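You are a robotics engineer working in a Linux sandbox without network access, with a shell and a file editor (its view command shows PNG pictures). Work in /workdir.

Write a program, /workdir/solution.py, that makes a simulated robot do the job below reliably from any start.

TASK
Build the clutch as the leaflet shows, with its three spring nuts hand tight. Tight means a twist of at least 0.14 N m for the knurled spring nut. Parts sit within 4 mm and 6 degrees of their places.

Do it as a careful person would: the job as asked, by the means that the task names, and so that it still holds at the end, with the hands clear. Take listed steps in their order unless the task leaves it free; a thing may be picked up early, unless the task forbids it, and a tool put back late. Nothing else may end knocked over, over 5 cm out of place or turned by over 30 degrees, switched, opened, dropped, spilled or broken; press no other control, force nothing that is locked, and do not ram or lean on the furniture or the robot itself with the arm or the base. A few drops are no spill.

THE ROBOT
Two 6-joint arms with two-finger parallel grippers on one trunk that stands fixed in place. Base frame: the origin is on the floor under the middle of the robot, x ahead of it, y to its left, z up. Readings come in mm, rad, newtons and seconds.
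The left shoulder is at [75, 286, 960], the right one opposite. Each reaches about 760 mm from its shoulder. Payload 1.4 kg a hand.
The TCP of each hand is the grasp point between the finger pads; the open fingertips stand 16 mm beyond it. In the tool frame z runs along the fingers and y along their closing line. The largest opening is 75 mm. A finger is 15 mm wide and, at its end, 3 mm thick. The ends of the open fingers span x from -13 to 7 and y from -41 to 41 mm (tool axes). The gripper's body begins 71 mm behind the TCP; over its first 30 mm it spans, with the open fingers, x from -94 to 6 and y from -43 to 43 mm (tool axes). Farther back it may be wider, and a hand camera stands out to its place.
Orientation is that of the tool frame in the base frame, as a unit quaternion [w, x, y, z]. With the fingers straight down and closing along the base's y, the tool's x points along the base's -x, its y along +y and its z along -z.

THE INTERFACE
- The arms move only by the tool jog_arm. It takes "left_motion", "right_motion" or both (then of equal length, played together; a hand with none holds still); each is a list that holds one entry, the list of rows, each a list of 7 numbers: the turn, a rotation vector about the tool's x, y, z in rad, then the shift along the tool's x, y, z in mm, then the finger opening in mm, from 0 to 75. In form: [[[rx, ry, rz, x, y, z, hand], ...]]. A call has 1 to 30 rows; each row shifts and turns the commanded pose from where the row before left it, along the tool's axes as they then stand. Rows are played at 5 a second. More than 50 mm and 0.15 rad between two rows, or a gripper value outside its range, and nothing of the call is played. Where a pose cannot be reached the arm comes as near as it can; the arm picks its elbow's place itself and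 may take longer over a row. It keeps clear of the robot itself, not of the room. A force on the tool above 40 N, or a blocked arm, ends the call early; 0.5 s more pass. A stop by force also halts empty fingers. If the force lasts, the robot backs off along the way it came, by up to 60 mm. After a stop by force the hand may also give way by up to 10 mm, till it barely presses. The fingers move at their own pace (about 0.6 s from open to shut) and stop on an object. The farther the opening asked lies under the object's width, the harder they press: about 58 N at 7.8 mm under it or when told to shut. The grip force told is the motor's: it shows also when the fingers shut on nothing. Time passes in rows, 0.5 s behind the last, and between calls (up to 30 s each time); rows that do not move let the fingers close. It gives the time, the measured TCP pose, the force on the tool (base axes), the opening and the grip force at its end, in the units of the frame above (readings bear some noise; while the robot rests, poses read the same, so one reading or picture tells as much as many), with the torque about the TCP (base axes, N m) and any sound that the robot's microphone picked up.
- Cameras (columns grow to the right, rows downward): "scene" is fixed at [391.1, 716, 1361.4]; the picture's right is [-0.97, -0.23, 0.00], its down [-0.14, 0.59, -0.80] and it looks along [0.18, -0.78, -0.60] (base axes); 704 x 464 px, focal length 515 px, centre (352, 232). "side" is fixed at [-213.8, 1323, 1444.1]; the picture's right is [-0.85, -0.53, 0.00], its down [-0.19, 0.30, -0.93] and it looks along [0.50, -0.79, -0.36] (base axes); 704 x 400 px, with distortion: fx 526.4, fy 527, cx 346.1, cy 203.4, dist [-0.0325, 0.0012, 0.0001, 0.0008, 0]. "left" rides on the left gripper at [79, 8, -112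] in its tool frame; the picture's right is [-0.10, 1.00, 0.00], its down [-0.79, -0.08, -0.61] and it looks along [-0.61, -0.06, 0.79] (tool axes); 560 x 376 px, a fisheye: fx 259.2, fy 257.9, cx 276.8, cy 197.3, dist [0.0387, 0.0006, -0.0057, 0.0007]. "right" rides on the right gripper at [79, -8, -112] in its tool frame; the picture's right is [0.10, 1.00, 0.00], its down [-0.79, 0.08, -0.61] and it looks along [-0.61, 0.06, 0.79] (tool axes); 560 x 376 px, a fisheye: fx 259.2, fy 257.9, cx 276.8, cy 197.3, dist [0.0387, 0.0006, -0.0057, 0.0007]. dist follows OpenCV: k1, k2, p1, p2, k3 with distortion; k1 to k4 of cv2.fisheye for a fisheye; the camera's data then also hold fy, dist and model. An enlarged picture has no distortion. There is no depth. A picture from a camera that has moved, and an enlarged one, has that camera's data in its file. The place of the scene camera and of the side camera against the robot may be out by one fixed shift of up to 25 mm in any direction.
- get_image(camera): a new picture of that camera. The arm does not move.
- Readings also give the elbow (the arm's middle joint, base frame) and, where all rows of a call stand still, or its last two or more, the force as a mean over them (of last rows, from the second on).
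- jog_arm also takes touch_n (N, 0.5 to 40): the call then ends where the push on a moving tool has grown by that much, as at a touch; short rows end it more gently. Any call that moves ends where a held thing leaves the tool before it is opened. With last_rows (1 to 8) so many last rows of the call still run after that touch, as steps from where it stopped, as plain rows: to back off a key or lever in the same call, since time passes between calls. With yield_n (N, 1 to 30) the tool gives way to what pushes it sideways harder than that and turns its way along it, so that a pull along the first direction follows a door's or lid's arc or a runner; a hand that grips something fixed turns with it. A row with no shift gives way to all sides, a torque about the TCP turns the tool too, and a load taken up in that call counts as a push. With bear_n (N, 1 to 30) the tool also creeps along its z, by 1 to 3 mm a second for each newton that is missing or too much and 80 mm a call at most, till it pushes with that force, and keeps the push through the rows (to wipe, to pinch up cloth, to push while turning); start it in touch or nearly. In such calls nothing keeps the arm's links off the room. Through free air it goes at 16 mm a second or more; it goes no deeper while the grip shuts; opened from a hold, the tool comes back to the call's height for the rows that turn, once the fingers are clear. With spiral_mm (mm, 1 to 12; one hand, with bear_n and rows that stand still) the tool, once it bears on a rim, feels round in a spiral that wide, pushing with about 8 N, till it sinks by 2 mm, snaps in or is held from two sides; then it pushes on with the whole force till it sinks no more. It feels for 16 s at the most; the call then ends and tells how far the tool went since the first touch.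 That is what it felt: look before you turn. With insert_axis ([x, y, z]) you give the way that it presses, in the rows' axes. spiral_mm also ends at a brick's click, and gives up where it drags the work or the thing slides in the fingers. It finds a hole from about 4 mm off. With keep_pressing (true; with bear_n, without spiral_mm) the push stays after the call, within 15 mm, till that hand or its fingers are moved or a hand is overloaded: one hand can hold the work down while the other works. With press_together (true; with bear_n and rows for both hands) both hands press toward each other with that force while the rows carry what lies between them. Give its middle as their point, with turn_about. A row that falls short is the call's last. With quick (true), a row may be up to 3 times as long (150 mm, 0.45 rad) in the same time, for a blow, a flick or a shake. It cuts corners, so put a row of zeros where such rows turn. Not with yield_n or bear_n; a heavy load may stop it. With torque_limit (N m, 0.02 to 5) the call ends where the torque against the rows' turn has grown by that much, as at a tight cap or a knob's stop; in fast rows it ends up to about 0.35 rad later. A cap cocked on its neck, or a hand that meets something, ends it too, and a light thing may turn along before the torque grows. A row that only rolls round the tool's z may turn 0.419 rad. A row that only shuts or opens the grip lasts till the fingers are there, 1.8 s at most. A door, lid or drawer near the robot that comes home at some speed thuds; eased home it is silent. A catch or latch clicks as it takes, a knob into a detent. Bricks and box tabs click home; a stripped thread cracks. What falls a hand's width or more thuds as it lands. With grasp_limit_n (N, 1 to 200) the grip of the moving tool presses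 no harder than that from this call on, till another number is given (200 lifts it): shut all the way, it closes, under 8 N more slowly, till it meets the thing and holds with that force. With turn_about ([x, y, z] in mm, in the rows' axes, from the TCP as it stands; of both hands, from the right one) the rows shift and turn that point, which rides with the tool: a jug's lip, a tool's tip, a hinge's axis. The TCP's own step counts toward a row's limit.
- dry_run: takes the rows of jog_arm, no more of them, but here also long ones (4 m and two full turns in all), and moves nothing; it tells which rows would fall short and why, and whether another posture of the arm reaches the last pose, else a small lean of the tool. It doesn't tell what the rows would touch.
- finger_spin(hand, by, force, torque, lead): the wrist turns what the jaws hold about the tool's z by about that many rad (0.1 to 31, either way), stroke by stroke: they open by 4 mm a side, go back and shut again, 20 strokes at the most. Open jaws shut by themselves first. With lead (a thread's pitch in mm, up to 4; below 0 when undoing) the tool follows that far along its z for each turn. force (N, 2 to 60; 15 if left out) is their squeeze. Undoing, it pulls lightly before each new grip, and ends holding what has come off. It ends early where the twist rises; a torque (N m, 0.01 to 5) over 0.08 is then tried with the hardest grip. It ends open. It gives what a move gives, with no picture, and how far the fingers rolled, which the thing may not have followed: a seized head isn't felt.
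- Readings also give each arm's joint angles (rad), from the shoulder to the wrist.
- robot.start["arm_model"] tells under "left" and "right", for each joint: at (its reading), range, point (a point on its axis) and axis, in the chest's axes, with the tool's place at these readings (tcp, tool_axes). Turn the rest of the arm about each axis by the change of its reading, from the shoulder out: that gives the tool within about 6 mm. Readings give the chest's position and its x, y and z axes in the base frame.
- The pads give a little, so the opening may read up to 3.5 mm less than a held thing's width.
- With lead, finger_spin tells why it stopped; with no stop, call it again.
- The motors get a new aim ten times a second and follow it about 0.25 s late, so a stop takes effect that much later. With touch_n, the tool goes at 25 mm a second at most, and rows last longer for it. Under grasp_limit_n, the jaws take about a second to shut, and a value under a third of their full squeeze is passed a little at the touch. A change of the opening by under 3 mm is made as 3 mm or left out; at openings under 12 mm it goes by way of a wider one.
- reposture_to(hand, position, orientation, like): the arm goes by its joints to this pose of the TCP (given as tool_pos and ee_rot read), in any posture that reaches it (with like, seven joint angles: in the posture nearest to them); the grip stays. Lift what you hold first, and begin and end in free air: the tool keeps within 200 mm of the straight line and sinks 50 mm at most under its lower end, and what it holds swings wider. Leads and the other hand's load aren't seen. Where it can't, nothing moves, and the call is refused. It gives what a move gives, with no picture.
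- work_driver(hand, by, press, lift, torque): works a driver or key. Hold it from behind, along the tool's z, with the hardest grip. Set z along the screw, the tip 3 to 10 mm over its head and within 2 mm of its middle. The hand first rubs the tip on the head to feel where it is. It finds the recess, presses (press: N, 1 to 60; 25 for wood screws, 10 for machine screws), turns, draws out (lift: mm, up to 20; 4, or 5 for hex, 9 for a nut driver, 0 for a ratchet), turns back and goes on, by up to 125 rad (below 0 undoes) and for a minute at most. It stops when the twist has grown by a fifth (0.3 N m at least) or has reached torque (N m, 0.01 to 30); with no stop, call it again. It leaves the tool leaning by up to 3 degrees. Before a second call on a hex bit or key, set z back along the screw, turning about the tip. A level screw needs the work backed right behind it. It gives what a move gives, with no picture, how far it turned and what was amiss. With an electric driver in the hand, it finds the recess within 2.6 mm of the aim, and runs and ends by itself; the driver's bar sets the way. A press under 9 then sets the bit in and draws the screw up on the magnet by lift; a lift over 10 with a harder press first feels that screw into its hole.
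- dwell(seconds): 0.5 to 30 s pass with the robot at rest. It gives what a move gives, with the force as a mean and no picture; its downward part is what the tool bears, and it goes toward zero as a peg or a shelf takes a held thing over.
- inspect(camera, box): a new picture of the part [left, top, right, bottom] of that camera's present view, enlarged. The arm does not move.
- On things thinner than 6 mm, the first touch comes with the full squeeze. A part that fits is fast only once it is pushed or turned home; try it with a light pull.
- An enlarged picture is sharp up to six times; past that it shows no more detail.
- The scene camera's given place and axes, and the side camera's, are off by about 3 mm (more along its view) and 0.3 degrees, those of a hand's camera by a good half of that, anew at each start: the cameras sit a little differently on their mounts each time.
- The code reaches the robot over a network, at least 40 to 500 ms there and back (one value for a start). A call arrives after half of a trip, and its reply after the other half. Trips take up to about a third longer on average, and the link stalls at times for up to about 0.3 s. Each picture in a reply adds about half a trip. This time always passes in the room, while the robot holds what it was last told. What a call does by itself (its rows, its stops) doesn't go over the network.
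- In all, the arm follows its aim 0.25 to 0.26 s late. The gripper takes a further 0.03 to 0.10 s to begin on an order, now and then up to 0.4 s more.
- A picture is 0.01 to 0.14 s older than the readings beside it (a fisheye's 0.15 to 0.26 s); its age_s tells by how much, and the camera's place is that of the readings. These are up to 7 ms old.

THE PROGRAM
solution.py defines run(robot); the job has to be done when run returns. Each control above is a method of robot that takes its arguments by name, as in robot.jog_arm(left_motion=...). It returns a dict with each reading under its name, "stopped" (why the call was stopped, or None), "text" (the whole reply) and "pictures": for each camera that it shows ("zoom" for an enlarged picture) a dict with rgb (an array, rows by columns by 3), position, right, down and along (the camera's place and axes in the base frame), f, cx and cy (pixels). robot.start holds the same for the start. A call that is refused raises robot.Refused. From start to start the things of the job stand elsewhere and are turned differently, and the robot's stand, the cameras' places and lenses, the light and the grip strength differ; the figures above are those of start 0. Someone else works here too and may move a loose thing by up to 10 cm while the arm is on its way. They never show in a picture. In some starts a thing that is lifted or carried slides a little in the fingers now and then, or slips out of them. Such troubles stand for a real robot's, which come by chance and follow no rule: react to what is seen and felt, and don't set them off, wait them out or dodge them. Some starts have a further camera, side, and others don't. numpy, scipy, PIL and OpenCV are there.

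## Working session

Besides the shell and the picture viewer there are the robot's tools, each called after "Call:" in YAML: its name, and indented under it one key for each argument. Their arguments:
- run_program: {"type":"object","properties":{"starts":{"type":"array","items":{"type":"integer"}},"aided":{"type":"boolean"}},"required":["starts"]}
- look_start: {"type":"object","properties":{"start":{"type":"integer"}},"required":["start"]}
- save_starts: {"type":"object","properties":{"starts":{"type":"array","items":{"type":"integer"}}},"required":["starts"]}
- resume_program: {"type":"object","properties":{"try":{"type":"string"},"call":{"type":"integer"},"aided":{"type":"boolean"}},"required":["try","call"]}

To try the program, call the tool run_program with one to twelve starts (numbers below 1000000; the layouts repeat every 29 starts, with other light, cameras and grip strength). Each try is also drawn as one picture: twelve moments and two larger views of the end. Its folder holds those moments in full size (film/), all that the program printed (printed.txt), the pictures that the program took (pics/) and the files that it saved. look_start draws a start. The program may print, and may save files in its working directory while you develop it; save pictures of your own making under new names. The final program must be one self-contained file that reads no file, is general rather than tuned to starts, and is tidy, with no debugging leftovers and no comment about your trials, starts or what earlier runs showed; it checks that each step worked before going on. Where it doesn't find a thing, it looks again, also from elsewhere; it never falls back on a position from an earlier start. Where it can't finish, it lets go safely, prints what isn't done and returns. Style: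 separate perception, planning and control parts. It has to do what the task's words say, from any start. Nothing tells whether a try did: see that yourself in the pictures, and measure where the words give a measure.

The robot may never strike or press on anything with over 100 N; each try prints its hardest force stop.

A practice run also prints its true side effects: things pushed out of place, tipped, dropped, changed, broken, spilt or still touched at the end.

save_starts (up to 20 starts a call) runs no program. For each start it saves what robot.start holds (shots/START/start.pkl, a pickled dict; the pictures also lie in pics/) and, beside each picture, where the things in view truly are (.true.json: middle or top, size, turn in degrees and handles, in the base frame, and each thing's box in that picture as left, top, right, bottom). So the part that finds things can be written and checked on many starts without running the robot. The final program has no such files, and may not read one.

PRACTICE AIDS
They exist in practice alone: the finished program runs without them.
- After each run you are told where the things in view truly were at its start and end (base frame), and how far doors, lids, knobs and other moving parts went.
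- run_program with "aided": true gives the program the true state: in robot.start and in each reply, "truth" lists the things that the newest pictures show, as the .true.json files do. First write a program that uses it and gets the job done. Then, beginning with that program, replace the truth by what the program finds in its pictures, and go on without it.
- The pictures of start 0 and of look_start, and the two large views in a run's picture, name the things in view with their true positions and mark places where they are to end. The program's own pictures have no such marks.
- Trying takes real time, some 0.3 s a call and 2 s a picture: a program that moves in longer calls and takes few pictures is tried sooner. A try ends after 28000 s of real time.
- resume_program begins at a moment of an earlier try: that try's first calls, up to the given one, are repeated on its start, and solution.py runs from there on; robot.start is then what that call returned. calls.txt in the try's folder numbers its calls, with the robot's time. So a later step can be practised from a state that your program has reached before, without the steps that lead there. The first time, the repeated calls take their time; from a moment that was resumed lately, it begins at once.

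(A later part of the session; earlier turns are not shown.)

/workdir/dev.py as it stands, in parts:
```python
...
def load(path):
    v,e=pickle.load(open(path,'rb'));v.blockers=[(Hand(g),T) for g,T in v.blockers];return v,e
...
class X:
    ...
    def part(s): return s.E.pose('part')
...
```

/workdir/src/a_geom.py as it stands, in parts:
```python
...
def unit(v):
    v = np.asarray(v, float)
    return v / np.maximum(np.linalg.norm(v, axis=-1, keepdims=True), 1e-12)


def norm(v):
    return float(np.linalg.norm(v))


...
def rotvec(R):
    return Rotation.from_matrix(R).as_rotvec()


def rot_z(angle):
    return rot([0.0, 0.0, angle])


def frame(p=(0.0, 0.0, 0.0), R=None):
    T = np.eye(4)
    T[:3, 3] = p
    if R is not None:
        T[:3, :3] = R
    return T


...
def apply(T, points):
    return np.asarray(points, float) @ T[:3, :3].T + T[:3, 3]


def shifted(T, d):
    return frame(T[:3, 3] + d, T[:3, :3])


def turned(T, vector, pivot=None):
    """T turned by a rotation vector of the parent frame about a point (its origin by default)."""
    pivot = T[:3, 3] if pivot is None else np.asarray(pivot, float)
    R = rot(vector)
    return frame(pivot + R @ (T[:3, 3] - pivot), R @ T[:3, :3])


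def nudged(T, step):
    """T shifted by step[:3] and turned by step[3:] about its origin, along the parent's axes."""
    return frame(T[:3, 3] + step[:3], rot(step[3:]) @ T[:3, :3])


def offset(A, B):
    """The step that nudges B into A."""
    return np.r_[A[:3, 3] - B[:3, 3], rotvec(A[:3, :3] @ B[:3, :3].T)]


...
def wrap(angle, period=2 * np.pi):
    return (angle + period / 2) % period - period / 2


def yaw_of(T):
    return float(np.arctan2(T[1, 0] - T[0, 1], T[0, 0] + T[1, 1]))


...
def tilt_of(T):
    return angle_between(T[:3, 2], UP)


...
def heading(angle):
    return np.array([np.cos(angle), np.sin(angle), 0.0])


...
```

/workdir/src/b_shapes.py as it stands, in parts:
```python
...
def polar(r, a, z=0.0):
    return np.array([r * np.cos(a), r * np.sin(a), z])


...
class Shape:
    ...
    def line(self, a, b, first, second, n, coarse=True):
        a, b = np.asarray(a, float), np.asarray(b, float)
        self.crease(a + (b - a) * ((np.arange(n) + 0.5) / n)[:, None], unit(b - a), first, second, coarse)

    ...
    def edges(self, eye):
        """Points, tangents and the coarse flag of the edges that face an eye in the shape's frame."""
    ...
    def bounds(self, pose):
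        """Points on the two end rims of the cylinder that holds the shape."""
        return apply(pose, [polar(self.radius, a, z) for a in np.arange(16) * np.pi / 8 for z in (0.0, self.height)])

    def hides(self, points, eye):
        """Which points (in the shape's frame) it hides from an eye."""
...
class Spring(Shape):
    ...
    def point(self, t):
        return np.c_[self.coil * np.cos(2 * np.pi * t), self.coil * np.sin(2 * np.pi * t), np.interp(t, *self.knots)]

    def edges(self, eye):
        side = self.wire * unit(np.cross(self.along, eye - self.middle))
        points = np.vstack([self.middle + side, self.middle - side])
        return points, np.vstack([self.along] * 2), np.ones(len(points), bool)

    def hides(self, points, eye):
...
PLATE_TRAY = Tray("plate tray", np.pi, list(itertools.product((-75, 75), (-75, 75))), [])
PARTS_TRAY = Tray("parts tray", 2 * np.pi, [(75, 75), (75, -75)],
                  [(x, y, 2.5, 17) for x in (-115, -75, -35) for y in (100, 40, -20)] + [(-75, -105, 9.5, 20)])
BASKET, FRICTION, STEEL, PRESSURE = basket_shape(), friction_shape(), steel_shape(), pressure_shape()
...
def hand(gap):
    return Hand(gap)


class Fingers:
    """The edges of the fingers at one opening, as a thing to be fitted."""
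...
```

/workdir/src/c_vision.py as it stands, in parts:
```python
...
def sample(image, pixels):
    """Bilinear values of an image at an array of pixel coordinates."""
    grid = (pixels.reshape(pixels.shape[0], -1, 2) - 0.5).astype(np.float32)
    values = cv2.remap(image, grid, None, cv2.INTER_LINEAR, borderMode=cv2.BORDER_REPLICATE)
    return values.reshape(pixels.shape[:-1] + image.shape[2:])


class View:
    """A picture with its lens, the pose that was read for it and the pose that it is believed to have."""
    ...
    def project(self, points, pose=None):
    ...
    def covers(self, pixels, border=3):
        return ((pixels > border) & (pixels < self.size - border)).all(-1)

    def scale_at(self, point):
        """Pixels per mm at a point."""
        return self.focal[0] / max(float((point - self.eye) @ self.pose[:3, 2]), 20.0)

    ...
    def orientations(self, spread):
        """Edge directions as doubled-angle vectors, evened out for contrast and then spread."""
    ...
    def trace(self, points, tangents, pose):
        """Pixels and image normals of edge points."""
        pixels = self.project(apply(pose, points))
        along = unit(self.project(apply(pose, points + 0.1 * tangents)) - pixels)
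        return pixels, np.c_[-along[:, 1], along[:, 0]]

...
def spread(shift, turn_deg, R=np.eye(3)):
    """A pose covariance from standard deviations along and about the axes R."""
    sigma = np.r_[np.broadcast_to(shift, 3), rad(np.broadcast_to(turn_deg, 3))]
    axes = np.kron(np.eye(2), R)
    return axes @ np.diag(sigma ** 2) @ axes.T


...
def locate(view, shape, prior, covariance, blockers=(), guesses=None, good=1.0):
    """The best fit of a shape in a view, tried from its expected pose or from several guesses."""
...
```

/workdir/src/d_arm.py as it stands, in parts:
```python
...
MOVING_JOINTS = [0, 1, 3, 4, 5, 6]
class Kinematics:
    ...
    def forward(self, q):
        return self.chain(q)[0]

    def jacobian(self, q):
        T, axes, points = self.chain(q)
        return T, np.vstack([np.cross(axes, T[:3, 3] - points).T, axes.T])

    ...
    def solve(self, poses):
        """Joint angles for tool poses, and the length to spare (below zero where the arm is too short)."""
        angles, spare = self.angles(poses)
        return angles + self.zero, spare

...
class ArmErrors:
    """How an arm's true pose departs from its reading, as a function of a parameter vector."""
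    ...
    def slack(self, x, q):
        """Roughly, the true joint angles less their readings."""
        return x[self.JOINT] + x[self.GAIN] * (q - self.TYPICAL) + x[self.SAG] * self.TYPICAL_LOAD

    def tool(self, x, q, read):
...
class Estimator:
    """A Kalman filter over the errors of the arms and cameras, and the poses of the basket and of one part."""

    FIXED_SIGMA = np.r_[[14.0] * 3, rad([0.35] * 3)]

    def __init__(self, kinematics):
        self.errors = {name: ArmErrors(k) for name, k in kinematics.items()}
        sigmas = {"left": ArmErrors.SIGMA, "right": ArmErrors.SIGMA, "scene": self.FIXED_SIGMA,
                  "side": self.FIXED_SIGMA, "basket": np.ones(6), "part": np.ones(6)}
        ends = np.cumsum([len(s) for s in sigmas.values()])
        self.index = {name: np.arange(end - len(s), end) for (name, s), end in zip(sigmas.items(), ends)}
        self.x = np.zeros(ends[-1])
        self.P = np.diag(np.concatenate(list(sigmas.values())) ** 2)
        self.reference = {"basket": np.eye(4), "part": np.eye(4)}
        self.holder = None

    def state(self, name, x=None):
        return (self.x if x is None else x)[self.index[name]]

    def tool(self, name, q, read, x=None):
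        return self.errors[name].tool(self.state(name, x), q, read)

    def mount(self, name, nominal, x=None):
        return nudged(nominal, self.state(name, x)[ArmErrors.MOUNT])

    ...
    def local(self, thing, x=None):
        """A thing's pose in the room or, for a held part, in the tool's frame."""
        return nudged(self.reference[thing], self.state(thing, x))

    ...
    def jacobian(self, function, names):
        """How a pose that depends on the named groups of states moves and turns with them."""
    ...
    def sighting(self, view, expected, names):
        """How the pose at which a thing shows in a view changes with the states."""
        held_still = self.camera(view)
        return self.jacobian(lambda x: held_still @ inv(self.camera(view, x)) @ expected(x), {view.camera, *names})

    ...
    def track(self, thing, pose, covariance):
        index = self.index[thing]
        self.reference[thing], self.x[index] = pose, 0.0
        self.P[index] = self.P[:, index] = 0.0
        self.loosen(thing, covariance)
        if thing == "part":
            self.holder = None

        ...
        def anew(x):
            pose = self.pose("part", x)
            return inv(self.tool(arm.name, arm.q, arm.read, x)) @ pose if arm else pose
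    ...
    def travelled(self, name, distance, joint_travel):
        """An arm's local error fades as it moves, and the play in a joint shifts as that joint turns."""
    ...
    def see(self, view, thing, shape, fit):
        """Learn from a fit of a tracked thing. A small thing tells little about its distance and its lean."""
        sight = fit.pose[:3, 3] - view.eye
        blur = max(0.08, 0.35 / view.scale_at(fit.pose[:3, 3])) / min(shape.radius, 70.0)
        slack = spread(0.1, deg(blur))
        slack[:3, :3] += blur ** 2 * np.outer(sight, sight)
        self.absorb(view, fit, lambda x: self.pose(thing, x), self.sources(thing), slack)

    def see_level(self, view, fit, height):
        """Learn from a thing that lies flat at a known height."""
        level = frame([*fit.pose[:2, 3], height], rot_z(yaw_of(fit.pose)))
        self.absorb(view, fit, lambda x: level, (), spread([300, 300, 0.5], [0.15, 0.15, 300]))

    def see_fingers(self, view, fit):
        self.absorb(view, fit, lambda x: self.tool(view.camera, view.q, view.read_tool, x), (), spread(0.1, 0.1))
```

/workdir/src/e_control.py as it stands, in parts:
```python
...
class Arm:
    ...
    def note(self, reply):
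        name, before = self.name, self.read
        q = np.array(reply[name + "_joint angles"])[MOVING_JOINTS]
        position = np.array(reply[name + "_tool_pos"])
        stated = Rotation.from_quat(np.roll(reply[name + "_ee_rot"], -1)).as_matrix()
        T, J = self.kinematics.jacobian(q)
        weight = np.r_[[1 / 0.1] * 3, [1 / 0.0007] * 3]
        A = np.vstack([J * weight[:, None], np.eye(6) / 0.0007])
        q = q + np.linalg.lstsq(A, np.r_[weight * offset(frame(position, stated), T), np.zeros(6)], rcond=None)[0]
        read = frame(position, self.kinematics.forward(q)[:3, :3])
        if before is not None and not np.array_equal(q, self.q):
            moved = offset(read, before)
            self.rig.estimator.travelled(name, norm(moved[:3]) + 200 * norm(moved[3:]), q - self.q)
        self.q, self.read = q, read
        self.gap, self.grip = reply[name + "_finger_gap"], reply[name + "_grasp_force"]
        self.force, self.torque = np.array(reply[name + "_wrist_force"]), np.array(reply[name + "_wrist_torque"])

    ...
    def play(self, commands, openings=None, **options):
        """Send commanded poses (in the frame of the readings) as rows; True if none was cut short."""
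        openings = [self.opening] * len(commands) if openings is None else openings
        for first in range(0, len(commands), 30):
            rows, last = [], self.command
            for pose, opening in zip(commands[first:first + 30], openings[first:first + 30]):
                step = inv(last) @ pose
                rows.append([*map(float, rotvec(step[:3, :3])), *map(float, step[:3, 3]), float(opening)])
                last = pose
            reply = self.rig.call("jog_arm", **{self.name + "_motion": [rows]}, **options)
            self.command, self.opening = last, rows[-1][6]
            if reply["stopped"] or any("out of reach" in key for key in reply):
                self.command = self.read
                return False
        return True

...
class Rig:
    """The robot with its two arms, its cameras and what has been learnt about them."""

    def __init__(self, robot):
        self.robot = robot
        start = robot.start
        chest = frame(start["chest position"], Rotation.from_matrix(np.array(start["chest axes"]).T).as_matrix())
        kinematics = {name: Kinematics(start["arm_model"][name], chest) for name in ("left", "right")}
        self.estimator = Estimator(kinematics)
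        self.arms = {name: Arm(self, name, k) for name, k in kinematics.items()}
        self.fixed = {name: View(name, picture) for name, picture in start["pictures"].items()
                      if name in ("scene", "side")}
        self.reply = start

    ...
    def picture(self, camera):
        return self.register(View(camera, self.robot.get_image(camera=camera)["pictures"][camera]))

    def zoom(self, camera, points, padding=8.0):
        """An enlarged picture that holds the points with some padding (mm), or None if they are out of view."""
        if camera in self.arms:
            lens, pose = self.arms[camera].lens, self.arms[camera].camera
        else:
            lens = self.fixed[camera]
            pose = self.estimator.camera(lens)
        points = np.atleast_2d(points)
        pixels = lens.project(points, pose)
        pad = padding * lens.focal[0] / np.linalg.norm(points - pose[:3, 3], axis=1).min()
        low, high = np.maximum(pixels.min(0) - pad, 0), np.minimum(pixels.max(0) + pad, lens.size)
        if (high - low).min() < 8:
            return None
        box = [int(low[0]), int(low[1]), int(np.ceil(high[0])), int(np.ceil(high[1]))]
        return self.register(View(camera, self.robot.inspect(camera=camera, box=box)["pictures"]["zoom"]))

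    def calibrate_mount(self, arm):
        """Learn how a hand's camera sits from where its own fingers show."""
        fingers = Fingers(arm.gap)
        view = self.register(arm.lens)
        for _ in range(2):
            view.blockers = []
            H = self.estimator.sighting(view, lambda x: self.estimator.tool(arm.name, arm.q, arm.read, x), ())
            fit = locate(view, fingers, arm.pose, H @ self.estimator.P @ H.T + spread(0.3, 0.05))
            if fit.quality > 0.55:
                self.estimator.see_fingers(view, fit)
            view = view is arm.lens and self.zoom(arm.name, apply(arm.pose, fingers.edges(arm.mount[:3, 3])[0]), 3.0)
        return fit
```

View /workdir/tmp/m.png

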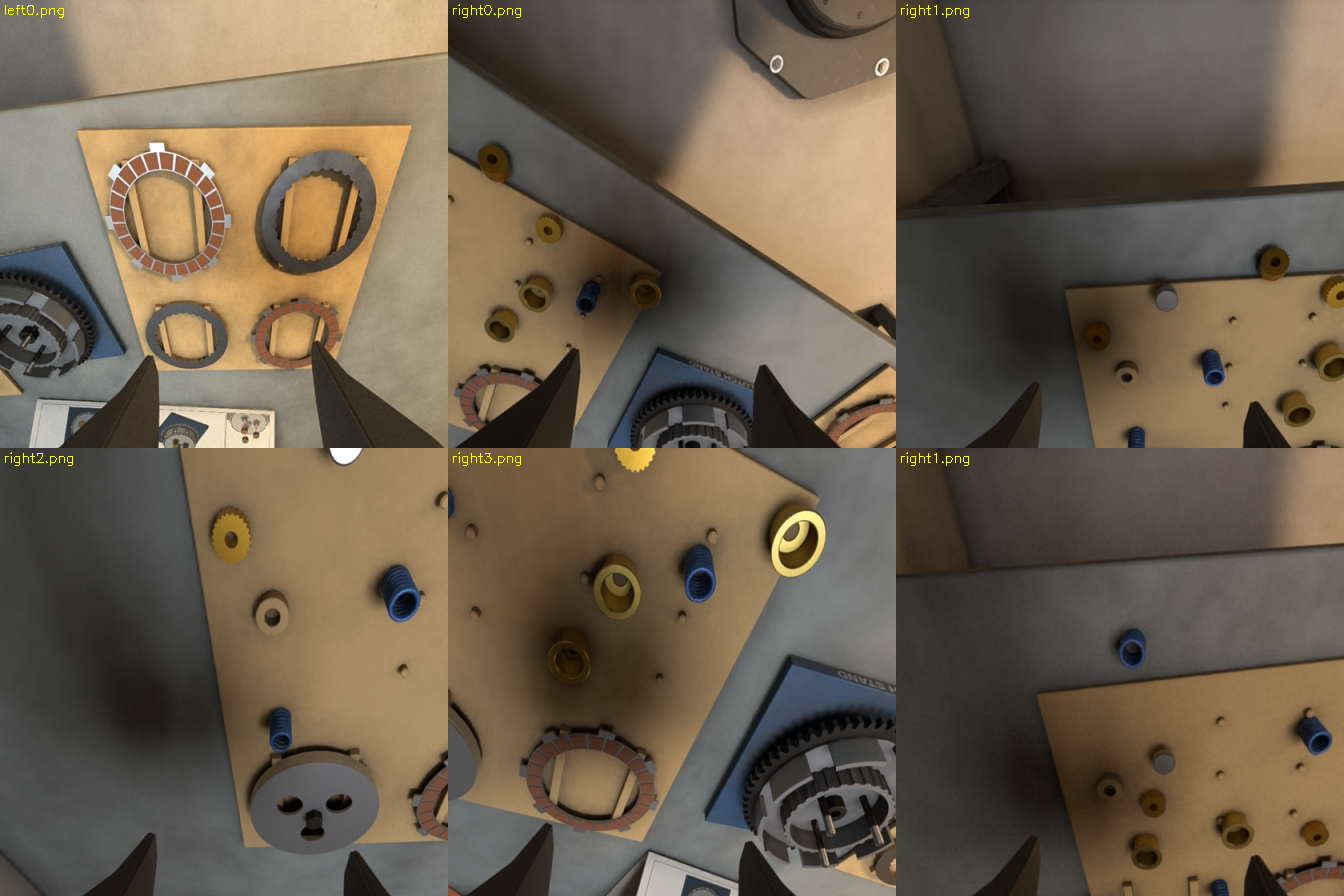

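```bash
cd /workdir && python3 - <<'E'
p='src/d_arm.py';s=open(p).read()
s=s.replace('''and the poses of the basket and of one part."""''','''and the poses of the fixtures and of one part."""''')
s=s.replace('''                  "side": self.FIXED_SIGMA, "basket": np.ones(6), "part": np.ones(6)}
''','''                  "side": self.FIXED_SIGMA, **{thing: np.ones(6) for thing in self.THINGS}}
''')
s=s.replace('''    FIXED_SIGMA = np.r_[[14.0] * 3, rad([0.35] * 3)]
''','''    FIXED_SIGMA = np.r_[[14.0] * 3, rad([0.35] * 3)]
    THINGS = (BASKET.name, PLATE_TRAY.name, PARTS_TRAY.name, "part")
''')
s=s.replace('''{"basket": np.eye(4), "part": np.eye(4)}''','''{thing: np.eye(4) for thing in self.THINGS}''')
a=s.index('    def see_level');b=s.index('    def see_fingers')
s=s[:a]+s[b:]
s=s.replace('''        slack[:3, :3] += blur ** 2 * np.outer(sight, sight)
''','''        slack[:3, :3] += max(blur, 0.02 * (shape.radius < 30)) ** 2 * np.outer(sight, sight)
''')
open(p,'w').write(s)
p='src/c_vision.py';s=open(p).read()
s+='''

def scan(view, shape, centre, half, yaws, count=3):
    """The level poses around a centre at which a shape's main edges match best, the best first."""
    scale = view.scale_at(centre)
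    step = max(3.0, 2.5 / scale)
    field = view.orientations(round(0.7 * step * scale))
    shifts = np.stack(np.meshgrid(*(np.arange(-h, h + 1, step) for h in half), [0.0]), -1).reshape(-1, 3)
    scores = np.zeros((len(yaws), len(shifts)))
    for row, yaw in zip(scores, yaws):
        pose = frame(centre, rot_z(yaw))
        eye = apply(inv(pose), view.eye)
        points, tangents, coarse = shape.edges(eye)
        chosen = np.flatnonzero(coarse & ~shape.hides(points, eye))
        chosen = chosen[np.linspace(0, len(chosen) - 1, 110).astype(int)]
        for first in range(0, len(shifts), 500):
            world = apply(pose, points[chosen]) + shifts[first:first + 500, None]
            pixels = view.project(world)
            u, v = np.moveaxis(unit(view.project(world + tangents[chosen] @ pose[:3, :3].T) - pixels), -1, 0)
            found = sample(field, pixels)
            agreement = found[..., 0] * (v * v - u * u) - found[..., 1] * 2 * u * v
            row[first:first + 500] = (agreement * view.covers(pixels)).mean(1)
    poses = []
    for _ in range(count):
        which, where = np.unravel_index(scores.argmax(), scores.shape)
        poses.append(frame(centre + shifts[where], rot_z(yaws[which])))
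        scores[:, np.linalg.norm(shifts - shifts[where], axis=1) < 0.4 * min(shape.radius, 70.0)] = -1
    return poses
'''
open(p,'w').write(s)
E
cat > tmp/t.py <<'E'
import sys; sys.path.insert(0,'/workdir/src')
from d_arm import *
import pickle,time,json
cv2.setNumThreads(1)
np.set_printoptions(precision=1,suppress=True,linewidth=200)
for s in range(int(sys.argv[1]),40,2):
  d=pickle.load(open(f'/workdir/shots/{s}/start.pkl','rb'))
  b=[t for t in json.load(open(f'/workdir/shots/{s}/pics/000_scene.true.json'))['things'] if t['name']=='clutch basket'][0]
  out=[]
  for c in('scene','side'):
    v=View(c,d['pictures'][c]);t=time.time()
    P=scan(v,BASKET,np.array([600,0,740.]),(220,300),rad(np.arange(0,90,10)))
    e=[norm(p[:2,3]-b['centre'][:2]) for p in P];k=int(np.argmin(e))
    out.append('%s k%d %.0f yaw %.0f t %.1f'%(c,k,e[k],deg(wrap(yaw_of(P[k])-rad(b['yaw']),np.pi/2)),time.time()-t))
  print(s,*out)
E
(python3 tmp/t.py 0 > tmp/o0 & python3 tmp/t.py 1 > tmp/o1; wait); paste tmp/o0 tmp/o1
```

```text
0 scene k0 21 yaw 5 t 1.5 side k2 32 yaw 5 t 0.7	1 scene k0 15 yaw -3 t 1.0 side k0 188 yaw 17 t 1.0
2 scene k0 12 yaw -6 t 1.2 side k0 15 yaw 44 t 1.5	3 scene k2 16 yaw 2 t 1.1 side k0 20 yaw 2 t 1.0
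4 scene k0 11 yaw 2 t 1.0 side k0 21 yaw 2 t 1.9	5 scene k0 8 yaw 0 t 1.1 side k1 22 yaw 10 t 1.1
6 scene k0 13 yaw 0 t 1.1 side k0 17 yaw 0 t 0.9	7 scene k0 9 yaw 0 t 1.1 side k0 11 yaw 0 t 1.4
8 scene k0 3 yaw -3 t 0.9 side k0 20 yaw -3 t 1.6	9 scene k0 15 yaw 1 t 1.2 side k0 17 yaw 1 t 1.5
10 scene k0 15 yaw 0 t 1.3 side k0 255 yaw 10 t 1.6	11 scene k0 13 yaw 3 t 1.2 side k0 32 yaw 3 t 1.7
12 scene k0 11 yaw -1 t 1.3 side k0 38 yaw -1 t 2.4	13 scene k0 17 yaw 4 t 1.5 side k0 7 yaw 4 t 1.9
14 scene k0 20 yaw -4 t 1.1 side k0 33 yaw -4 t 1.4	15 scene k0 16 yaw -45 t 1.1 side k2 223 yaw -5 t 1.0
16 scene k0 16 yaw 2 t 1.0 side k0 26 yaw 2 t 1.0	17 scene k0 20 yaw 4 t 1.3 side k2 49 yaw 4 t 1.1
18 scene k0 9 yaw 5 t 1.7 side k0 9 yaw 5 t 0.7	19 scene k1 13 yaw 6 t 0.9 side k1 15 yaw 6 t 1.9
20 scene k0 15 yaw 1 t 1.1 side k0 10 yaw 1 t 1.3	21 scene k0 18 yaw 43 t 1.5 side k0 23 yaw 3 t 1.7
22 scene k0 11 yaw 0 t 1.3 side k2 27 yaw 0 t 1.2	23 scene k0 14 yaw 4 t 1.2 side k2 76 yaw 24 t 1.6
24 scene k0 4 yaw 4 t 0.9 side k1 8 yaw 4 t 1.2	25 scene k0 17 yaw -5 t 1.4 side k0 35 yaw 5 t 2.1
26 scene k0 19 yaw 0 t 1.2 side k0 13 yaw 0 t 1.1	27 scene k0 9 yaw 3 t 1.3 side k0 135 yaw -7 t 0.7
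28 scene k0 27 yaw 5 t 1.3 side k1 79 yaw -5 t 0.7	29 scene k0 17 yaw 5 t 1.0 side k0 23 yaw 5 t 1.7
30 scene k0 10 yaw -3 t 1.2 side k0 9 yaw -3 t 1.4	31 scene k0 23 yaw 4 t 1.1 side k1 64 yaw 4 t 1.0
32 scene k0 15 yaw 2 t 1.0 side k0 14 yaw 2 t 1.5	33 scene k0 11 yaw 2 t 1.0 side k0 29 yaw 2 t 1.7
34 scene k0 16 yaw 0 t 1.2 side k1 7 yaw 0 t 1.2	35 scene k0 9 yaw 0 t 1.1 side k2 149 yaw 30 t 1.3
36 scene k0 11 yaw 0 t 1.1 side k0 22 yaw 0 t 1.1	37 scene k0 9 yaw -3 t 1.5 side k0 4 yaw -3 t 1.9
38 scene k0 15 yaw 1 t 1.4 side k0 23 yaw 1 t 1.0	39 scene k0 14 yaw 0 t 1.0 side k0 24 yaw 0 t 2.1
```

```bash
cd /workdir && git init -q 2>/dev/null; mv src/e_control.py tmp/e_control_old.py; cp dev.py tmp/dev_old.py
cat > dev.py <<'E'
"""development helpers (not part of the solution)"""
import sys,pickle,json,time,os
sys.path.insert(0,'/workdir/src')
from d_arm import *
cv2.setNumThreads(1)
np.set_printoptions(precision=2,suppress=True,linewidth=200)
_log=None;CLOCK=[0.0];CALLS=[0]
def log(*a):
    global _log
    if os.getcwd()=='/workdir':
        if os.environ.get('V'):print(*[('%.2f'%x if isinstance(x,float) else x) for x in a])
        return
    if _log is None: _log=open('log.txt','w')
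    print('%4d c%d'%(CLOCK[0],CALLS[0]),*[('%.2f'%x if isinstance(x,float) else x) for x in a],file=_log,flush=True)
def fmt(e): return '%s %s'%(np.round(e[:3],1),np.round(deg(e[3:]),1))
def fpose(T): return '%s tilt %.1f yaw %.1f'%(np.round(T[:3,3],1),deg(tilt_of(T)),deg(yaw_of(T)))
def draw(v,items,scale=1,blockers=(),gamma=.7):
    im=cv2.resize((255*(v.rgb[...,::-1]/255)**gamma).astype(np.uint8),None,fx=scale,fy=scale,interpolation=cv2.INTER_CUBIC)
    for k,(S,T) in enumerate(items):
        P,Tn=v.outline(S,T,list(blockers)+[x for j,x in enumerate(items) if j!=k])
        if not len(P):continue
        u,n=v.trace(P,Tn,T)
        for a,m in zip(u*scale-.5,n):
            t=np.array([m[1],-m[0]])*1.5;cv2.line(im,tuple(((a-t)*16).astype(int)),tuple(((a+t)*16).astype(int)),[(0,255,0),(255,0,255),(0,255,255),(255,255,0)][k%4],1,cv2.LINE_AA,4)
    return im
_n=[0]
def snap(name,v,items=(),**k):
    if os.getcwd()=='/workdir':return 0
    _n[0]+=1;os.makedirs('dbg',exist_ok=True);cv2.imwrite(f'dbg/{_n[0]:03d}_{name.replace(" ","_")}.jpg',draw(v,items,**k));return '#%d'%_n[0]
SH={s.name:s for s in(BASKET,FRICTION,STEEL,PRESSURE,LIFTER,CUP,SPRING,NUT,PLATE_TRAY,PARTS_TRAY)}
def keep(name,v,**extra):
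    os.makedirs('views',exist_ok=True);c=v.cache;v.cache={};b=v.blockers;v.blockers=[(s.gap,T) for s,T in b]
    rgb=v.rgb;v.rgb=cv2.imencode('.png',rgb)[1];pickle.dump((v,extra),open(f'views/{name}.pkl','wb'));v.cache=c;v.blockers=b;v.rgb=rgb
def load(path):
    v,e=pickle.load(open(path,'rb'));v.blockers=[(hand(round(g)),T) for g,T in v.blockers]
    if v.rgb.ndim<3:v.rgb=cv2.imdecode(v.rgb,1)
    return v,e
def truth_pose(t): return frame([*t['centre'][:2],t['foot_top_z'][0]],rot_z(rad(t['yaw'])))
_KNOWN={'clock','chest position','chest axes'}|{h+'_'+k for h in('left','right') for k in('tool_pos','ee_rot','wrist_force','wrist_torque','finger_gap','grasp_force','joint angles','elbow','mean force')}
def replied(tool,r):
    CALLS[0]+=1;CLOCK[0]=r.get('clock',CLOCK[0])
    if tool in('inspect','get_image'):return
    odd=[l for l in r['text'].split('\n') if l.split(':')[0] not in _KNOWN and 'joints allow' not in l and not l.startswith('truth')]
    if odd: log('!!',tool,' | '.join(odd)[:400])
E
cat > src/e_world.py <<'E'
from d_arm import *
from dev import *  # DEV


# ======================================================================================
# PERCEPTION 2: what is where on the bench
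# ======================================================================================
class Thing:
    def __init__(self, shape, pose):
        self.shape, self.pose = shape, pose

    @property
    def middle(self):
        return self.shape.middle(self.pose)


class World:
    """The fixtures (basket and trays), the loose parts and the parts built in so far."""

    def __init__(self, estimator):
        self.estimator = estimator
        self.fixtures, self.loose, self.built = [], [], []
        self.followed = None

    @property
    def basket(self):
        return self.estimator.pose(BASKET.name)

    @property
    def part(self):
        return self.estimator.pose("part")

    def solids(self, but=None):
        """Shapes with their poses, all but one fixture or loose thing."""
        basket = self.basket
        return ([(shape, self.estimator.pose(shape.name)) for shape in self.fixtures if shape is not but]
                + [(shape, basket @ seat) for shape, seat in self.built]
                + [(thing.shape, self.part if thing is self.followed else thing.pose)
                   for thing in self.loose if thing is not but])

    def floor(self, point):
        """The height of the bench, tray or stand under a point."""
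        for shape in self.fixtures:
            (middle, half), local = shape.boxes[0], apply(inv(self.estimator.pose(shape.name)), point)
            if (np.abs(local[:2]) < half[:2]).all():
                return TABLE_Z + 2 * middle[2]
        return TABLE_Z

    def sight(self, view, thing, least=0.45):
        """Fit a fixture or the followed thing where it is expected in a view, and learn from that."""
        name, shape = ("part", thing.shape) if thing is self.followed else (thing.name, thing)
        if view is None:
            return False
        view.pose = self.estimator.camera(view)
        doubt = self.estimator.doubt(view, name) + spread(0.3, 0.1 if shape.radius > 30 else 0.5)
        fit = locate(view, shape, self.estimator.pose(name), doubt, self.solids(but=thing), good=0.62)
        seen = fit.quality > least and fit.count > 40
        log(snap(f"{view.camera}_{shape.name}", view, [(shape, fit.pose)], blockers=self.solids(but=thing)), view.camera, shape.name, "q", fit.quality, fit.count, "innov", fmt(offset(fit.pose, self.estimator.pose(name))), "sur %.0f" % fit.surprise, "" if seen else "UNSEEN")  # DEV
        if seen:
            self.estimator.see(view, name, shape, fit)
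        return seen

    def discover(self, view, shape, guesses, least):
        """Take up the best of some guesses at a fixture, if it fits well enough."""
        doubt = self.estimator.doubt(view, guesses[0]) + spread([8, 8, 0.1], [0.01, 0.01, 5])
        best = max((locate(view, shape, guess, doubt, self.solids(but=shape), good=0.5) for guess in guesses),
                   key=lambda fit: fit.quality)
        log(snap(f"{view.camera}_{shape.name}", view, [(shape, best.pose)]), "discover", view.camera, shape.name, "q", best.quality, best.count, fpose(best.pose))  # DEV
        if best.quality < least:
            return False
        level = frame([*best.pose[:2, 3], TABLE_Z], rot_z(yaw_of(best.pose)))
        self.estimator.track(shape.name, level, spread([60, 60, 0.01], [0.001, 0.001, 10]))
        self.estimator.see(view, shape.name, shape, best)
        self.fixtures += [shape] * (shape not in self.fixtures)
        return True
E
cat > src/f_plan.py <<'E'
from e_world import *


# ======================================================================================
# PLANNING 1: where to look from
# ======================================================================================
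CLEAR_Z = TABLE_Z + 125.0
ARMS_APART = 150.0


def tool_axes(azimuth, pitch):
    """Fingers that lean from straight down by pitch toward the azimuth, and close level."""
    return rot_z(azimuth) @ rot([0, -pitch, 0]) @ np.diag([-1.0, 1.0, -1.0])


def frames(p, R):
    T = np.zeros(np.broadcast_shapes(np.shape(p)[:-1], np.shape(R)[:-2]) + (4, 4))
    T[..., :3, :3], T[..., :3, 3], T[..., 3, 3] = R, p, 1.0
    return T


def lowest(poses, points):
    """The height of the lowest of some points that ride with each pose."""
    return (poses[..., 2, :3] @ points.T).min(-1) + poses[..., 2, 3]


def apart(first, second):
    return float(np.linalg.norm(first[:, None] - second, axis=2).min())


def sightline(bearing, elevation):
    return np.cos(elevation) * heading(bearing) + np.sin(elevation) * UP


def viewpoint(arm, target, wished, distance, avoided=None):
    """A tool pose above the work whose camera sees a target from near a wished direction and distance."""
    turns = np.array([tool_axes(arm.azimuth_of(target) + a, p)
                      for a in rad(np.arange(-100, 101, 10)) for p in rad(np.arange(-32, 41, 8))])
    rays = unit([(-np.tan(up), np.tan(aside), 1.0) for up in rad([10, 17, 24]) for aside in rad([0, -20, 20])])
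    turn, ray, factor = (a.ravel() for a in np.meshgrid(range(len(turns)), range(len(rays)), [1, 1.12, 1.25, 1.45]))
    R, ray = turns[turn], rays[ray]
    poses = frames(target - np.einsum("nij,nj->ni", R, arm.mount[:3, 3] + distance * factor[:, None] * ray), R)
    q, margin = arm.postures(poses)
    cost = (np.arccos(np.clip(-np.einsum("nij,nj->ni", R, ray) @ wished, -1, 1)) + np.log(factor)
            + np.maximum(0.3 - margin, 0) + 0.2 * np.abs(ray[:, 1]) + 0.3 * np.abs(ray[:, 0] + 0.25)
            + 0.05 * np.abs(q[:, 5]) + 0.03 * np.abs(q - arm.q).max(1))
    usable = np.flatnonzero((margin > 0.12) & (lowest(poses, arm.outline) > CLEAR_Z))
    for i in usable[np.argsort(cost[usable])]:
        if avoided is None or apart(arm.kinematics.skeleton(q[i]), avoided) > ARMS_APART:
            return poses[i]
    return None
E
cat > src/g_control.py <<'E'
from f_plan import *


# ======================================================================================
# CONTROL 1: moving an arm by true poses, and taking pictures
# ======================================================================================
class Trouble(Exception):
    """A step did not work; the job looks again and tries anew."""


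class Arm:
    SAG = 7.0

    def __init__(self, rig, name, kinematics):
        self.rig, self.name, self.kinematics, self.estimator = rig, name, kinematics, rig.estimator
        self.read = None
        self.note(rig.robot.start)
        self.command, self.opening, self.in_step = self.read, min(self.gap, 75.0), True
        self.lens = View(name, rig.robot.start["pictures"][name])
        self.mount = inv(self.read) @ self.lens.read_pose
        self.load = None

    def note(self, reply):
        """Take in the readings; the joint angles are made to agree with the finer pose reading."""
        name, before = self.name, self.read
        q = np.array(reply[name + "_joint angles"])[MOVING_JOINTS]
        position = np.array(reply[name + "_tool_pos"])
        stated = Rotation.from_quat(np.roll(reply[name + "_ee_rot"], -1)).as_matrix()
        T, J = self.kinematics.jacobian(q)
        weight = np.r_[[1 / 0.1] * 3, [1 / 0.0007] * 3]
        A = np.vstack([J * weight[:, None], np.eye(6) / 0.0007])
        q = q + np.linalg.lstsq(A, np.r_[weight * offset(frame(position, stated), T), np.zeros(6)], rcond=None)[0]
        read = frame(position, self.kinematics.forward(q)[:3, :3])
        if before is not None and not np.array_equal(q, self.q):
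            moved = offset(read, before)
            self.estimator.travelled(name, norm(moved[:3]) + 200 * norm(moved[3:]), q - self.q)
        self.q, self.read, self.gap = q, read, reply[name + "_finger_gap"]

    @property
    def pose(self):
        return self.estimator.tool(self.name, self.q, self.read)

    @property
    def camera(self):
        return self.pose @ self.estimator.mount(self.name, self.mount)

    @property
    def other(self):
        return next(arm for arm in self.rig.arms.values() if arm is not self)

    @property
    def skeleton(self):
        return self.kinematics.skeleton(self.q)

    @property
    def outline(self):
        """The outermost points of the hand and of what it holds, in the tool's frame."""
        corners = hand(round(self.gap)).corners.reshape(-1, 3)
        return np.vstack([corners, self.load.bounds(self.estimator.local("part"))]) if self.load else corners

    def azimuth_of(self, point):
        away = np.asarray(point) - self.kinematics.base
        return float(np.arctan2(away[1], away[0]))

    def postures(self, poses):
        """Roughly, the joint readings for true tool poses, and how far they are from the limits of reach."""
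        x = self.estimator.state(self.name)
        poses = poses @ inv(nudged(np.eye(4), x[ArmErrors.TOOL]))
        poses[..., :3, 3] -= x[ArmErrors.BASE][:3]
        q, spare = self.kinematics.solve(poses)
        q = q - self.estimator.errors[self.name].slack(x, q)
        return q, self.kinematics.margin(q, spare)

    def reading_for(self, pose):
        """The reading at which the tool truly has a pose."""
        read = pose
        for _ in range(4):
            read = read @ inv(self.estimator.tool(self.name, self.kinematics.solve(read)[0], read)) @ pose
        return read

    def play(self, commands, openings=None, **options):
        """Send commanded poses, in the frame of the readings, as rows; tell why they were cut short, if so."""
        openings = [self.opening] * len(commands) if openings is None else openings
        for first in range(0, len(commands), 30):
            rows, last = [], self.command
            for pose, opening in zip(commands[first:first + 30], openings[first:first + 30]):
                step = inv(last) @ pose
                rows.append([*map(float, rotvec(step[:3, :3])), *map(float, step[:3, 3]), float(opening)])
                last = pose
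            reply = self.rig.call("jog_arm", **{self.name + "_motion": [rows]}, **options)
            self.command, self.opening = last, rows[-1][6]
            reason = reply["stopped"] or next((key for key in reply if "out of reach" in key), None)
            if reason:
                self.command, self.in_step = self.read, False
                return reason
        return None

    def resume(self):
        """After a call was cut short, tie the commanded pose to the present one again."""
        if not self.in_step:
            goal = shifted(self.read, self.SAG * UP)
            try:
                self.rig.call("reposture_to", hand=self.name, position=goal[:3, 3].tolist(),
                              orientation=np.roll(Rotation.from_matrix(goal[:3, :3]).as_quat(), 1).tolist(),
                              like=np.insert(self.q, 2, 0.0).tolist())
                self.command, self.in_step = goal, True
            except self.rig.robot.Refused as refusal:
                log("resume refused", refusal)  # DEV
                pass

    @staticmethod
    def straight(start, goal, step, turn=0.1):
        way = offset(goal, start)
        count = int(max(1, np.ceil(norm(way[:3]) / step), np.ceil(norm(way[3:]) / turn)))
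        return [nudged(start, way * (i + 1) / count) for i in range(count)]

    def swing_over(self, start, goal, step):
        """Commands along an eased line in joint space, lifted where the hand or its load would dip."""
        q = self.kinematics.solve(np.array([start, goal]))[0]
        outline = self.outline
        for count in itertools.count(2):
            t = np.linspace(0, 1, count + 1)
            postures = q[0] + np.outer(t - np.sin(2 * np.pi * t) / (8 * np.pi), q[1] - q[0])
            poses = [start, *map(self.kinematics.forward, postures[1:-1]), goal]
            hops = np.array([offset(b, a) for a, b in zip(poses, poses[1:])])
            if np.linalg.norm(hops[:, :3], axis=1).max() < step and np.linalg.norm(hops[:, 3:], axis=1).max() < 0.11:
                break
        heights = [lowest(self.estimator.tool(self.name, *pair), outline) for pair in zip(postures, poses)]
        level = min(heights[0], heights[-1], CLEAR_Z + self.SAG)
        return [shifted(pose, max(level - height, 0) * UP) for pose, height in zip(poses[1:], heights[1:])], postures

    def travel(self, goal, opening=None):
        """Rise clear of the work, swing over and come down to a true pose."""
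        for _ in range(3):
            rise, drop = (max(CLEAR_Z - lowest(pose, self.outline), 0.0) for pose in (self.pose, goal))
            if rise > 10:
                self.play(self.straight(self.command, shifted(self.command, (rise + 5) * UP), 15.0))
            self.resume()
            over = shifted(self.reading_for(shifted(goal, drop * UP)), self.SAG * UP)
            commands, postures = self.swing_over(self.command, over, 25.0 if self.load else 35.0)
            if min(apart(self.kinematics.skeleton(q), self.other.skeleton) for q in postures) < ARMS_APART - 15:
                self.other.park()
            if drop:
                commands += self.straight(over, shifted(self.reading_for(goal), self.SAG * UP), 15.0)
            commands += commands[-1:] * 2
            if not self.play(commands, None if opening is None else [opening] * len(commands)):
                log("travel", self.name, "lag", fmt(offset(self.read, self.command)), "r %.0f" % norm((self.read[:3, 3] - self.kinematics.base)[:2]))  # DEV
                return
            self.rig.check_load(self)
        raise Trouble(f"the {self.name} arm did not get to its goal")

    def park(self):
        spot = frame([*(self.kinematics.base[:2] + [250, 0]), TABLE_Z + 250], tool_axes(0.0, 0.0))
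        if norm(offset(spot, self.pose)) > 45:
            self.travel(spot)

    def shift(self, step, pace=10.0, **options):
        """Move by a step (a shift, or a shift and a turn) from the present command."""
        commands = self.straight(self.command, nudged(self.command, np.r_[step, np.zeros(6 - len(step))]), pace)
        return self.play(commands + commands[-1:], **options)

    def set_opening(self, opening, **options):
        return self.play([self.command] * 2, [opening] * 2, **options)


class Rig:
    """The robot with its two arms, its cameras and what has been learnt about them."""

    def __init__(self, robot):
        self.robot = robot
        start = robot.start
        chest = frame(start["chest position"], Rotation.from_matrix(np.array(start["chest axes"]).T).as_matrix())
        kinematics = {name: Kinematics(start["arm_model"][name], chest) for name in ("left", "right")}
        self.estimator = Estimator(kinematics)
        self.arms = {name: Arm(self, name, k) for name, k in kinematics.items()}
        self.fixed = {name: View(name, picture) for name, picture in start["pictures"].items()
                      if name not in self.arms}

    def call(self, tool, **arguments):
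        reply = getattr(self.robot, tool)(**arguments)
        replied(tool, reply)  # DEV
        for arm in self.arms.values():
            arm.note(reply)
        return reply

    def check_load(self, arm):
        pass

    def register(self, view):
        if view.camera in self.arms:
            arm = self.arms[view.camera]
            view.q, view.mount, view.read_tool = arm.q, arm.mount, arm.read
        view.pose = self.estimator.camera(view)
        view.blockers = [(hand(round(arm.gap)), arm.pose) for arm in self.arms.values()]
        return view

    def picture(self, camera):
        CALLS[0] += 1  # DEV
        return self.register(View(camera, self.robot.get_image(camera=camera)["pictures"][camera]))

    def zoom(self, camera, points, padding=8.0):
        """An enlarged picture that holds the points with some padding (mm), or None if they are out of view."""
        if camera in self.arms:
            lens, pose = self.arms[camera].lens, self.arms[camera].camera
        else:
            lens = self.fixed[camera]
            pose = self.estimator.camera(lens)
        points = np.atleast_2d(points)
        pixels = lens.project(points, pose)
        pad = padding * lens.focal[0] / np.linalg.norm(points - pose[:3, 3], axis=1).min()
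        low, high = np.maximum(pixels.min(0) - pad, 0), np.minimum(pixels.max(0) + pad, lens.size)
        if (high - low).min() < 8:
            return None
        box = [int(low[0]), int(low[1]), int(np.ceil(high[0])), int(np.ceil(high[1]))]
        CALLS[0] += 1  # DEV
        return self.register(View(camera, self.robot.inspect(camera=camera, box=box)["pictures"]["zoom"]))

    def calibrate_mount(self, arm):
        """Learn how a hand's camera sits from where its own fingers show."""
        fingers = Fingers(arm.gap)
        view = self.register(arm.lens)
        for _ in range(2):
            view.blockers = []
            H = self.estimator.sighting(view, lambda x: self.estimator.tool(arm.name, arm.q, arm.read, x), ())
            fit = locate(view, fingers, arm.pose, H @ self.estimator.P @ H.T + spread(0.3, 0.05))
            if fit.quality > 0.55:
                self.estimator.see_fingers(view, fit)
            log("mount", arm.name, fit.quality, fmt(self.estimator.state(arm.name)[ArmErrors.MOUNT]))  # DEV
            view = view is arm.lens and self.zoom(arm.name, apply(arm.pose, fingers.edges(arm.mount[:3, 3])[0]), 3.0)
E
cat > src/h_look.py <<'E'
from g_control import *


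# ======================================================================================
# CONTROL 2: going to look
# ======================================================================================
BENCH = np.array([600.0, 0.0, TABLE_Z]), (220, 300)
TRAY_ASIDE = 255.0


def disc(centre, radius, heights=(0.0,)):
    return np.array([centre + polar(radius, a, z) for a in np.arange(12) * np.pi / 6 for z in heights])


class Scout:
    def __init__(self, rig, world):
        self.rig, self.world = rig, world

    def look_from(self, arm, target, distance, elevation_deg=90.0, aside_deg=0.0):
        """Bring a hand's camera over a target, or toward the arm's own base and aside from there."""
        wished = sightline(arm.azimuth_of(target) + np.pi + rad(aside_deg), rad(elevation_deg))
        pose = viewpoint(arm, target, wished, distance)
        if pose is None:
            raise Trouble(f"the {arm.name} hand has no place to look from")
        arm.travel(pose)

    def basket_view(self, camera, padding=6.0):
        return self.rig.zoom(camera, disc(self.world.basket[:3, 3], 68, (35, 95)), padding)

    def find_basket(self):
        for camera in ("scene", "right", "left", "side"):
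            if camera in self.rig.arms:
                self.look_from(self.rig.arms[camera], BENCH[0], 380, 65)
            elif camera not in self.rig.fixed:
                continue
            for guess in scan(self.rig.picture(camera), BASKET, *BENCH, rad(np.arange(0, 90, 10)), count=4):
                view = self.rig.zoom(camera, disc(guess[:3, 3], 110, (0, 90)), 5)
                if view is not None:
                    guess = scan(view, BASKET, guess[:3, 3], (24, 24), rad(np.arange(0, 90, 3)), count=1)[0]
                    if self.world.discover(view, BASKET, [turned(guess, i * np.pi / 2 * UP) for i in range(4)], 0.45):
                        return
        raise Trouble("the basket was not found")

    def calibrate(self, arm):
        """Learn an arm's errors from the basket, seen from several sides."""
        seen = 0
        for distance, elevation, aside in ((330, 65, 0), (260, 50, 40), (250, 45, -35), (300, 75, 0), (280, 55, 15)):
            self.look_from(arm, self.world.basket[:3, 3] + 50 * UP, distance, elevation, aside)
            seen += self.world.sight(self.basket_view(arm.name, 8 if seen else 45), BASKET)
            if seen == 3:
                return
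        raise Trouble(f"the {arm.name} hand does not see the basket")

    def find_tray(self, tray, arm):
        centre = self.world.basket[:3, 3] + [0, TRAY_ASIDE * np.sign(arm.kinematics.base[1]), 0]
        for distance, aside in ((400, 0), (450, 30), (450, -30)):
            self.look_from(arm, centre - [40, 0, 0], distance, 90 - abs(aside), 3 * aside)
            view = self.rig.zoom(arm.name, disc(centre, 190), 0)
            keep(f"tray_{arm.name}", view)  # DEV
            guesses = scan(view, tray, centre, (90, 90), rad(np.arange(-15, 16, 2.5)), count=2)
            if self.world.discover(view, tray, guesses, 0.4):
                return view
        raise Trouble(f"the {tray.name} was not found")
E
cat > solution.py <<'E'
import sys; sys.path.insert(0,'/workdir'); sys.path.insert(0,'/workdir/src')
from h_look import *
def run(robot):
    t0=time.process_time()
    rig=Rig(robot);w=World(rig.estimator);s=Scout(rig,w);E=rig.estimator
    pickle.dump(robot.start['truth'],open('truth.pkl','wb'))
    for a in rig.arms.values(): rig.calibrate_mount(a)
    s.find_basket()
    tb=truth_pose([t for t in robot.start['truth'] if t['name']==BASKET.name][0])
    log('basket err',fmt(offset(w.basket,tb)))
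    for a in rig.arms.values(): a.park()
    for name,tray in(('left',PLATE_TRAY),('right',PARTS_TRAY)):
        a=rig.arms[name];s.calibrate(a);log('basket err',fmt(offset(w.basket,tb)))
        s.find_tray(tray,a);T=E.pose(tray.name)
        if name=='right':
            for i,x in enumerate((-135,0,135)):
                s.look_from(a,apply(T,[x,0,9]),300)
                for j,y in enumerate((0,-135,135)):
                    v=rig.zoom(name,disc(apply(T,[x,y,9]),85),0);p0=v.pose;w.sight(v,tray)
                    keep(f'tile{i}{j}',v,before=p0,solids=[(S.name,P) for S,P in w.solids()],basket_error=offset(w.basket,tb))
        else:
            v=rig.zoom(name,disc(T[:3,3],180),0);w.sight(v,tray);keep('rings',v,solids=[(S.name,P) for S,P in w.solids()],basket_error=offset(w.basket,tb))
            a.park()
        log('tray',fpose(E.pose(tray.name)),fmt(offset(E.pose(tray.name),frame(w.basket[:3,3]))))
    log('cpu',time.process_time()-t0)
E
python3 -c "import solution"; cat L
```

```text
#!/bin/bash
# print the log of the last run(s)
d=$(ls -d /workdir/runs/* | tail -${1:-1} | head -1); echo $d; cat $d/log.txt
```

Call:
run_program:
  starts: [0,4]
  aided: true

```text
start 0: the program ran to its end; ended at 57 s after 35 calls; force stops 0; side effects: none; picture: runs/020_start0/film.png
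truly, at the start (base frame, mm): clutch basket middle [604.0, -52.0, 786.0], turned -95.0 degrees; friction plate middle [504.0, 128.0, 760.0], turned -89.0 degrees; steel plate middle [501.0, 278.0, 759.0], turned -89.0 degrees; friction plate middle [651.0, 281.0, 760.0], turned -89.0 degrees; steel plate middle [654.0, 131.0, 759.0], turned -89.0 degrees; friction plate middle [670.0, -240.0, 760.0], turned -90.0 degrees; clutch lifter middle [564.0, -283.0, 759.0], turned -17.0 degrees; pressure plate middle [670.0, -390.0, 770.0], turned -90.0 degrees; spring cup middle [524.0, -173.0, 760.0], turned 66.0 degrees; clutch spring middle [456.0, -143.0, 748.0], turned 37.0 degrees; spring cup middle [534.0, -380.0, 760.0], turned -122.0 degrees; clutch spring middle [451.0, -310.0, 765.0], turned -150.0 degrees; spring cup middle [580.0, -326.0, 760.0], turned -173.0 degrees; clutch spring middle [486.0, -374.0, 765.0], turned -10.0 degrees; knurled spring nut middle [441.0, -275.0, 749.0], turned 91.0 degrees; knurled spring nut middle [583.0, -415.0, 755.0], turned -15.0 degrees
truly, at the end (base frame, mm): clutch basket middle [604.0, -52.0, 786.0], turned -95.0 degrees; friction plate middle [504.0, 128.0, 760.0], turned -89.0 degrees; steel plate middle [501.0, 278.0, 759.0], turned -89.0 degrees; friction plate middle [651.0, 281.0, 760.0], turned -89.0 degrees; steel plate middle [654.0, 131.0, 759.0], turned -89.0 degrees; friction plate middle [670.0, -240.0, 760.0], turned -90.0 degrees; clutch lifter middle [564.0, -283.0, 759.0], turned -17.0 degrees; pressure plate middle [670.0, -390.0, 770.0], turned -90.0 degrees; spring cup middle [524.0, -173.0, 760.0], turned 66.0 degrees; clutch spring middle [456.0, -143.0, 748.0], turned 37.0 degrees;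 spring cup middle [534.0, -380.0, 760.0], turned -122.0 degrees; clutch spring middle [451.0, -310.0, 765.0], turned -150.0 degrees; spring cup middle [580.0, -326.0, 760.0], turned -173.0 degrees; clutch spring middle [486.0, -374.0, 765.0], turned -10.0 degrees; knurled spring nut middle [441.0, -275.0, 749.0], turned 91.0 degrees; knurled spring nut middle [583.0, -415.0, 755.0], turned -15.0 degrees

start 4: the program ran to its end; ended at 53 s after 36 calls; force stops 0; side effects: none; picture: runs/020_start4/film.png
truly, at the start (base frame, mm): clutch basket middle [665.0, 45.0, 786.0], turned -82.0 degrees; friction plate middle [524.0, 228.0, 760.0], turned -89.0 degrees; steel plate middle [521.0, 378.0, 759.0], turned -89.0 degrees; friction plate middle [671.0, 381.0, 760.0], turned -89.0 degrees; steel plate middle [674.0, 231.0, 759.0], turned -89.0 degrees; friction plate middle [670.0, -140.0, 760.0], turned -90.0 degrees; clutch lifter middle [558.0, -274.0, 759.0], turned -108.0 degrees; pressure plate middle [696.0, -321.0, 766.0], turned 65.0 degrees; spring cup middle [488.0, -49.0, 751.0], turned 9.0 degrees; clutch spring middle [433.0, -134.0, 748.0], turned 90.0 degrees; spring cup middle [485.0, -161.0, 760.0], turned -5.0 degrees; clutch spring middle [541.0, -167.0, 765.0], turned 154.0 degrees; spring cup middle [452.0, -318.0, 760.0], turned -28.0 degrees; clutch spring middle [585.0, -350.0, 765.0], turned 155.0 degrees; knurled spring nut middle [553.0, -126.0, 755.0], turned 119.0 degrees; knurled spring nut middle [537.0, -342.0, 755.0], turned 172.0 degrees
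truly, at the end (base frame, mm): clutch basket middle [665.0, 45.0, 786.0], turned -82.0 degrees; friction plate middle [524.0, 228.0, 760.0], turned -89.0 degrees; steel plate middle [521.0, 378.0, 759.0], turned -89.0 degrees; friction plate middle [671.0, 381.0, 760.0], turned -89.0 degrees; steel plate middle [674.0, 231.0, 759.0], turned -89.0 degrees; friction plate middle [670.0, -140.0, 760.0], turned -90.0 degrees; clutch lifter middle [558.0, -274.0, 759.0], turned -108.0 degrees; pressure plate middle [696.0, -321.0, 766.0], turned 65.0 degrees; spring cup middle [488.0, -49.0, 751.0], turned 9.0 degrees; clutch spring middle [433.0, -134.0, 748.0], turned 90.0 degrees; spring cup middle [485.0, -161.0, 760.0], turned -5.0 degrees; clutch spring middle [541.0, -167.0, 765.0], turned 154.0 degrees; spring cup middle [452.0, -318.0, 760.0], turned -28.0 degrees; clutch spring middle [585.0, -350.0, 765.0], turned 155.0 degrees; knurled spring nut middle [553.0, -126.0, 755.0], turned 119.0 degrees; knurled spring nut middle [537.0, -342.0, 755.0], turned 172.0 degrees
```

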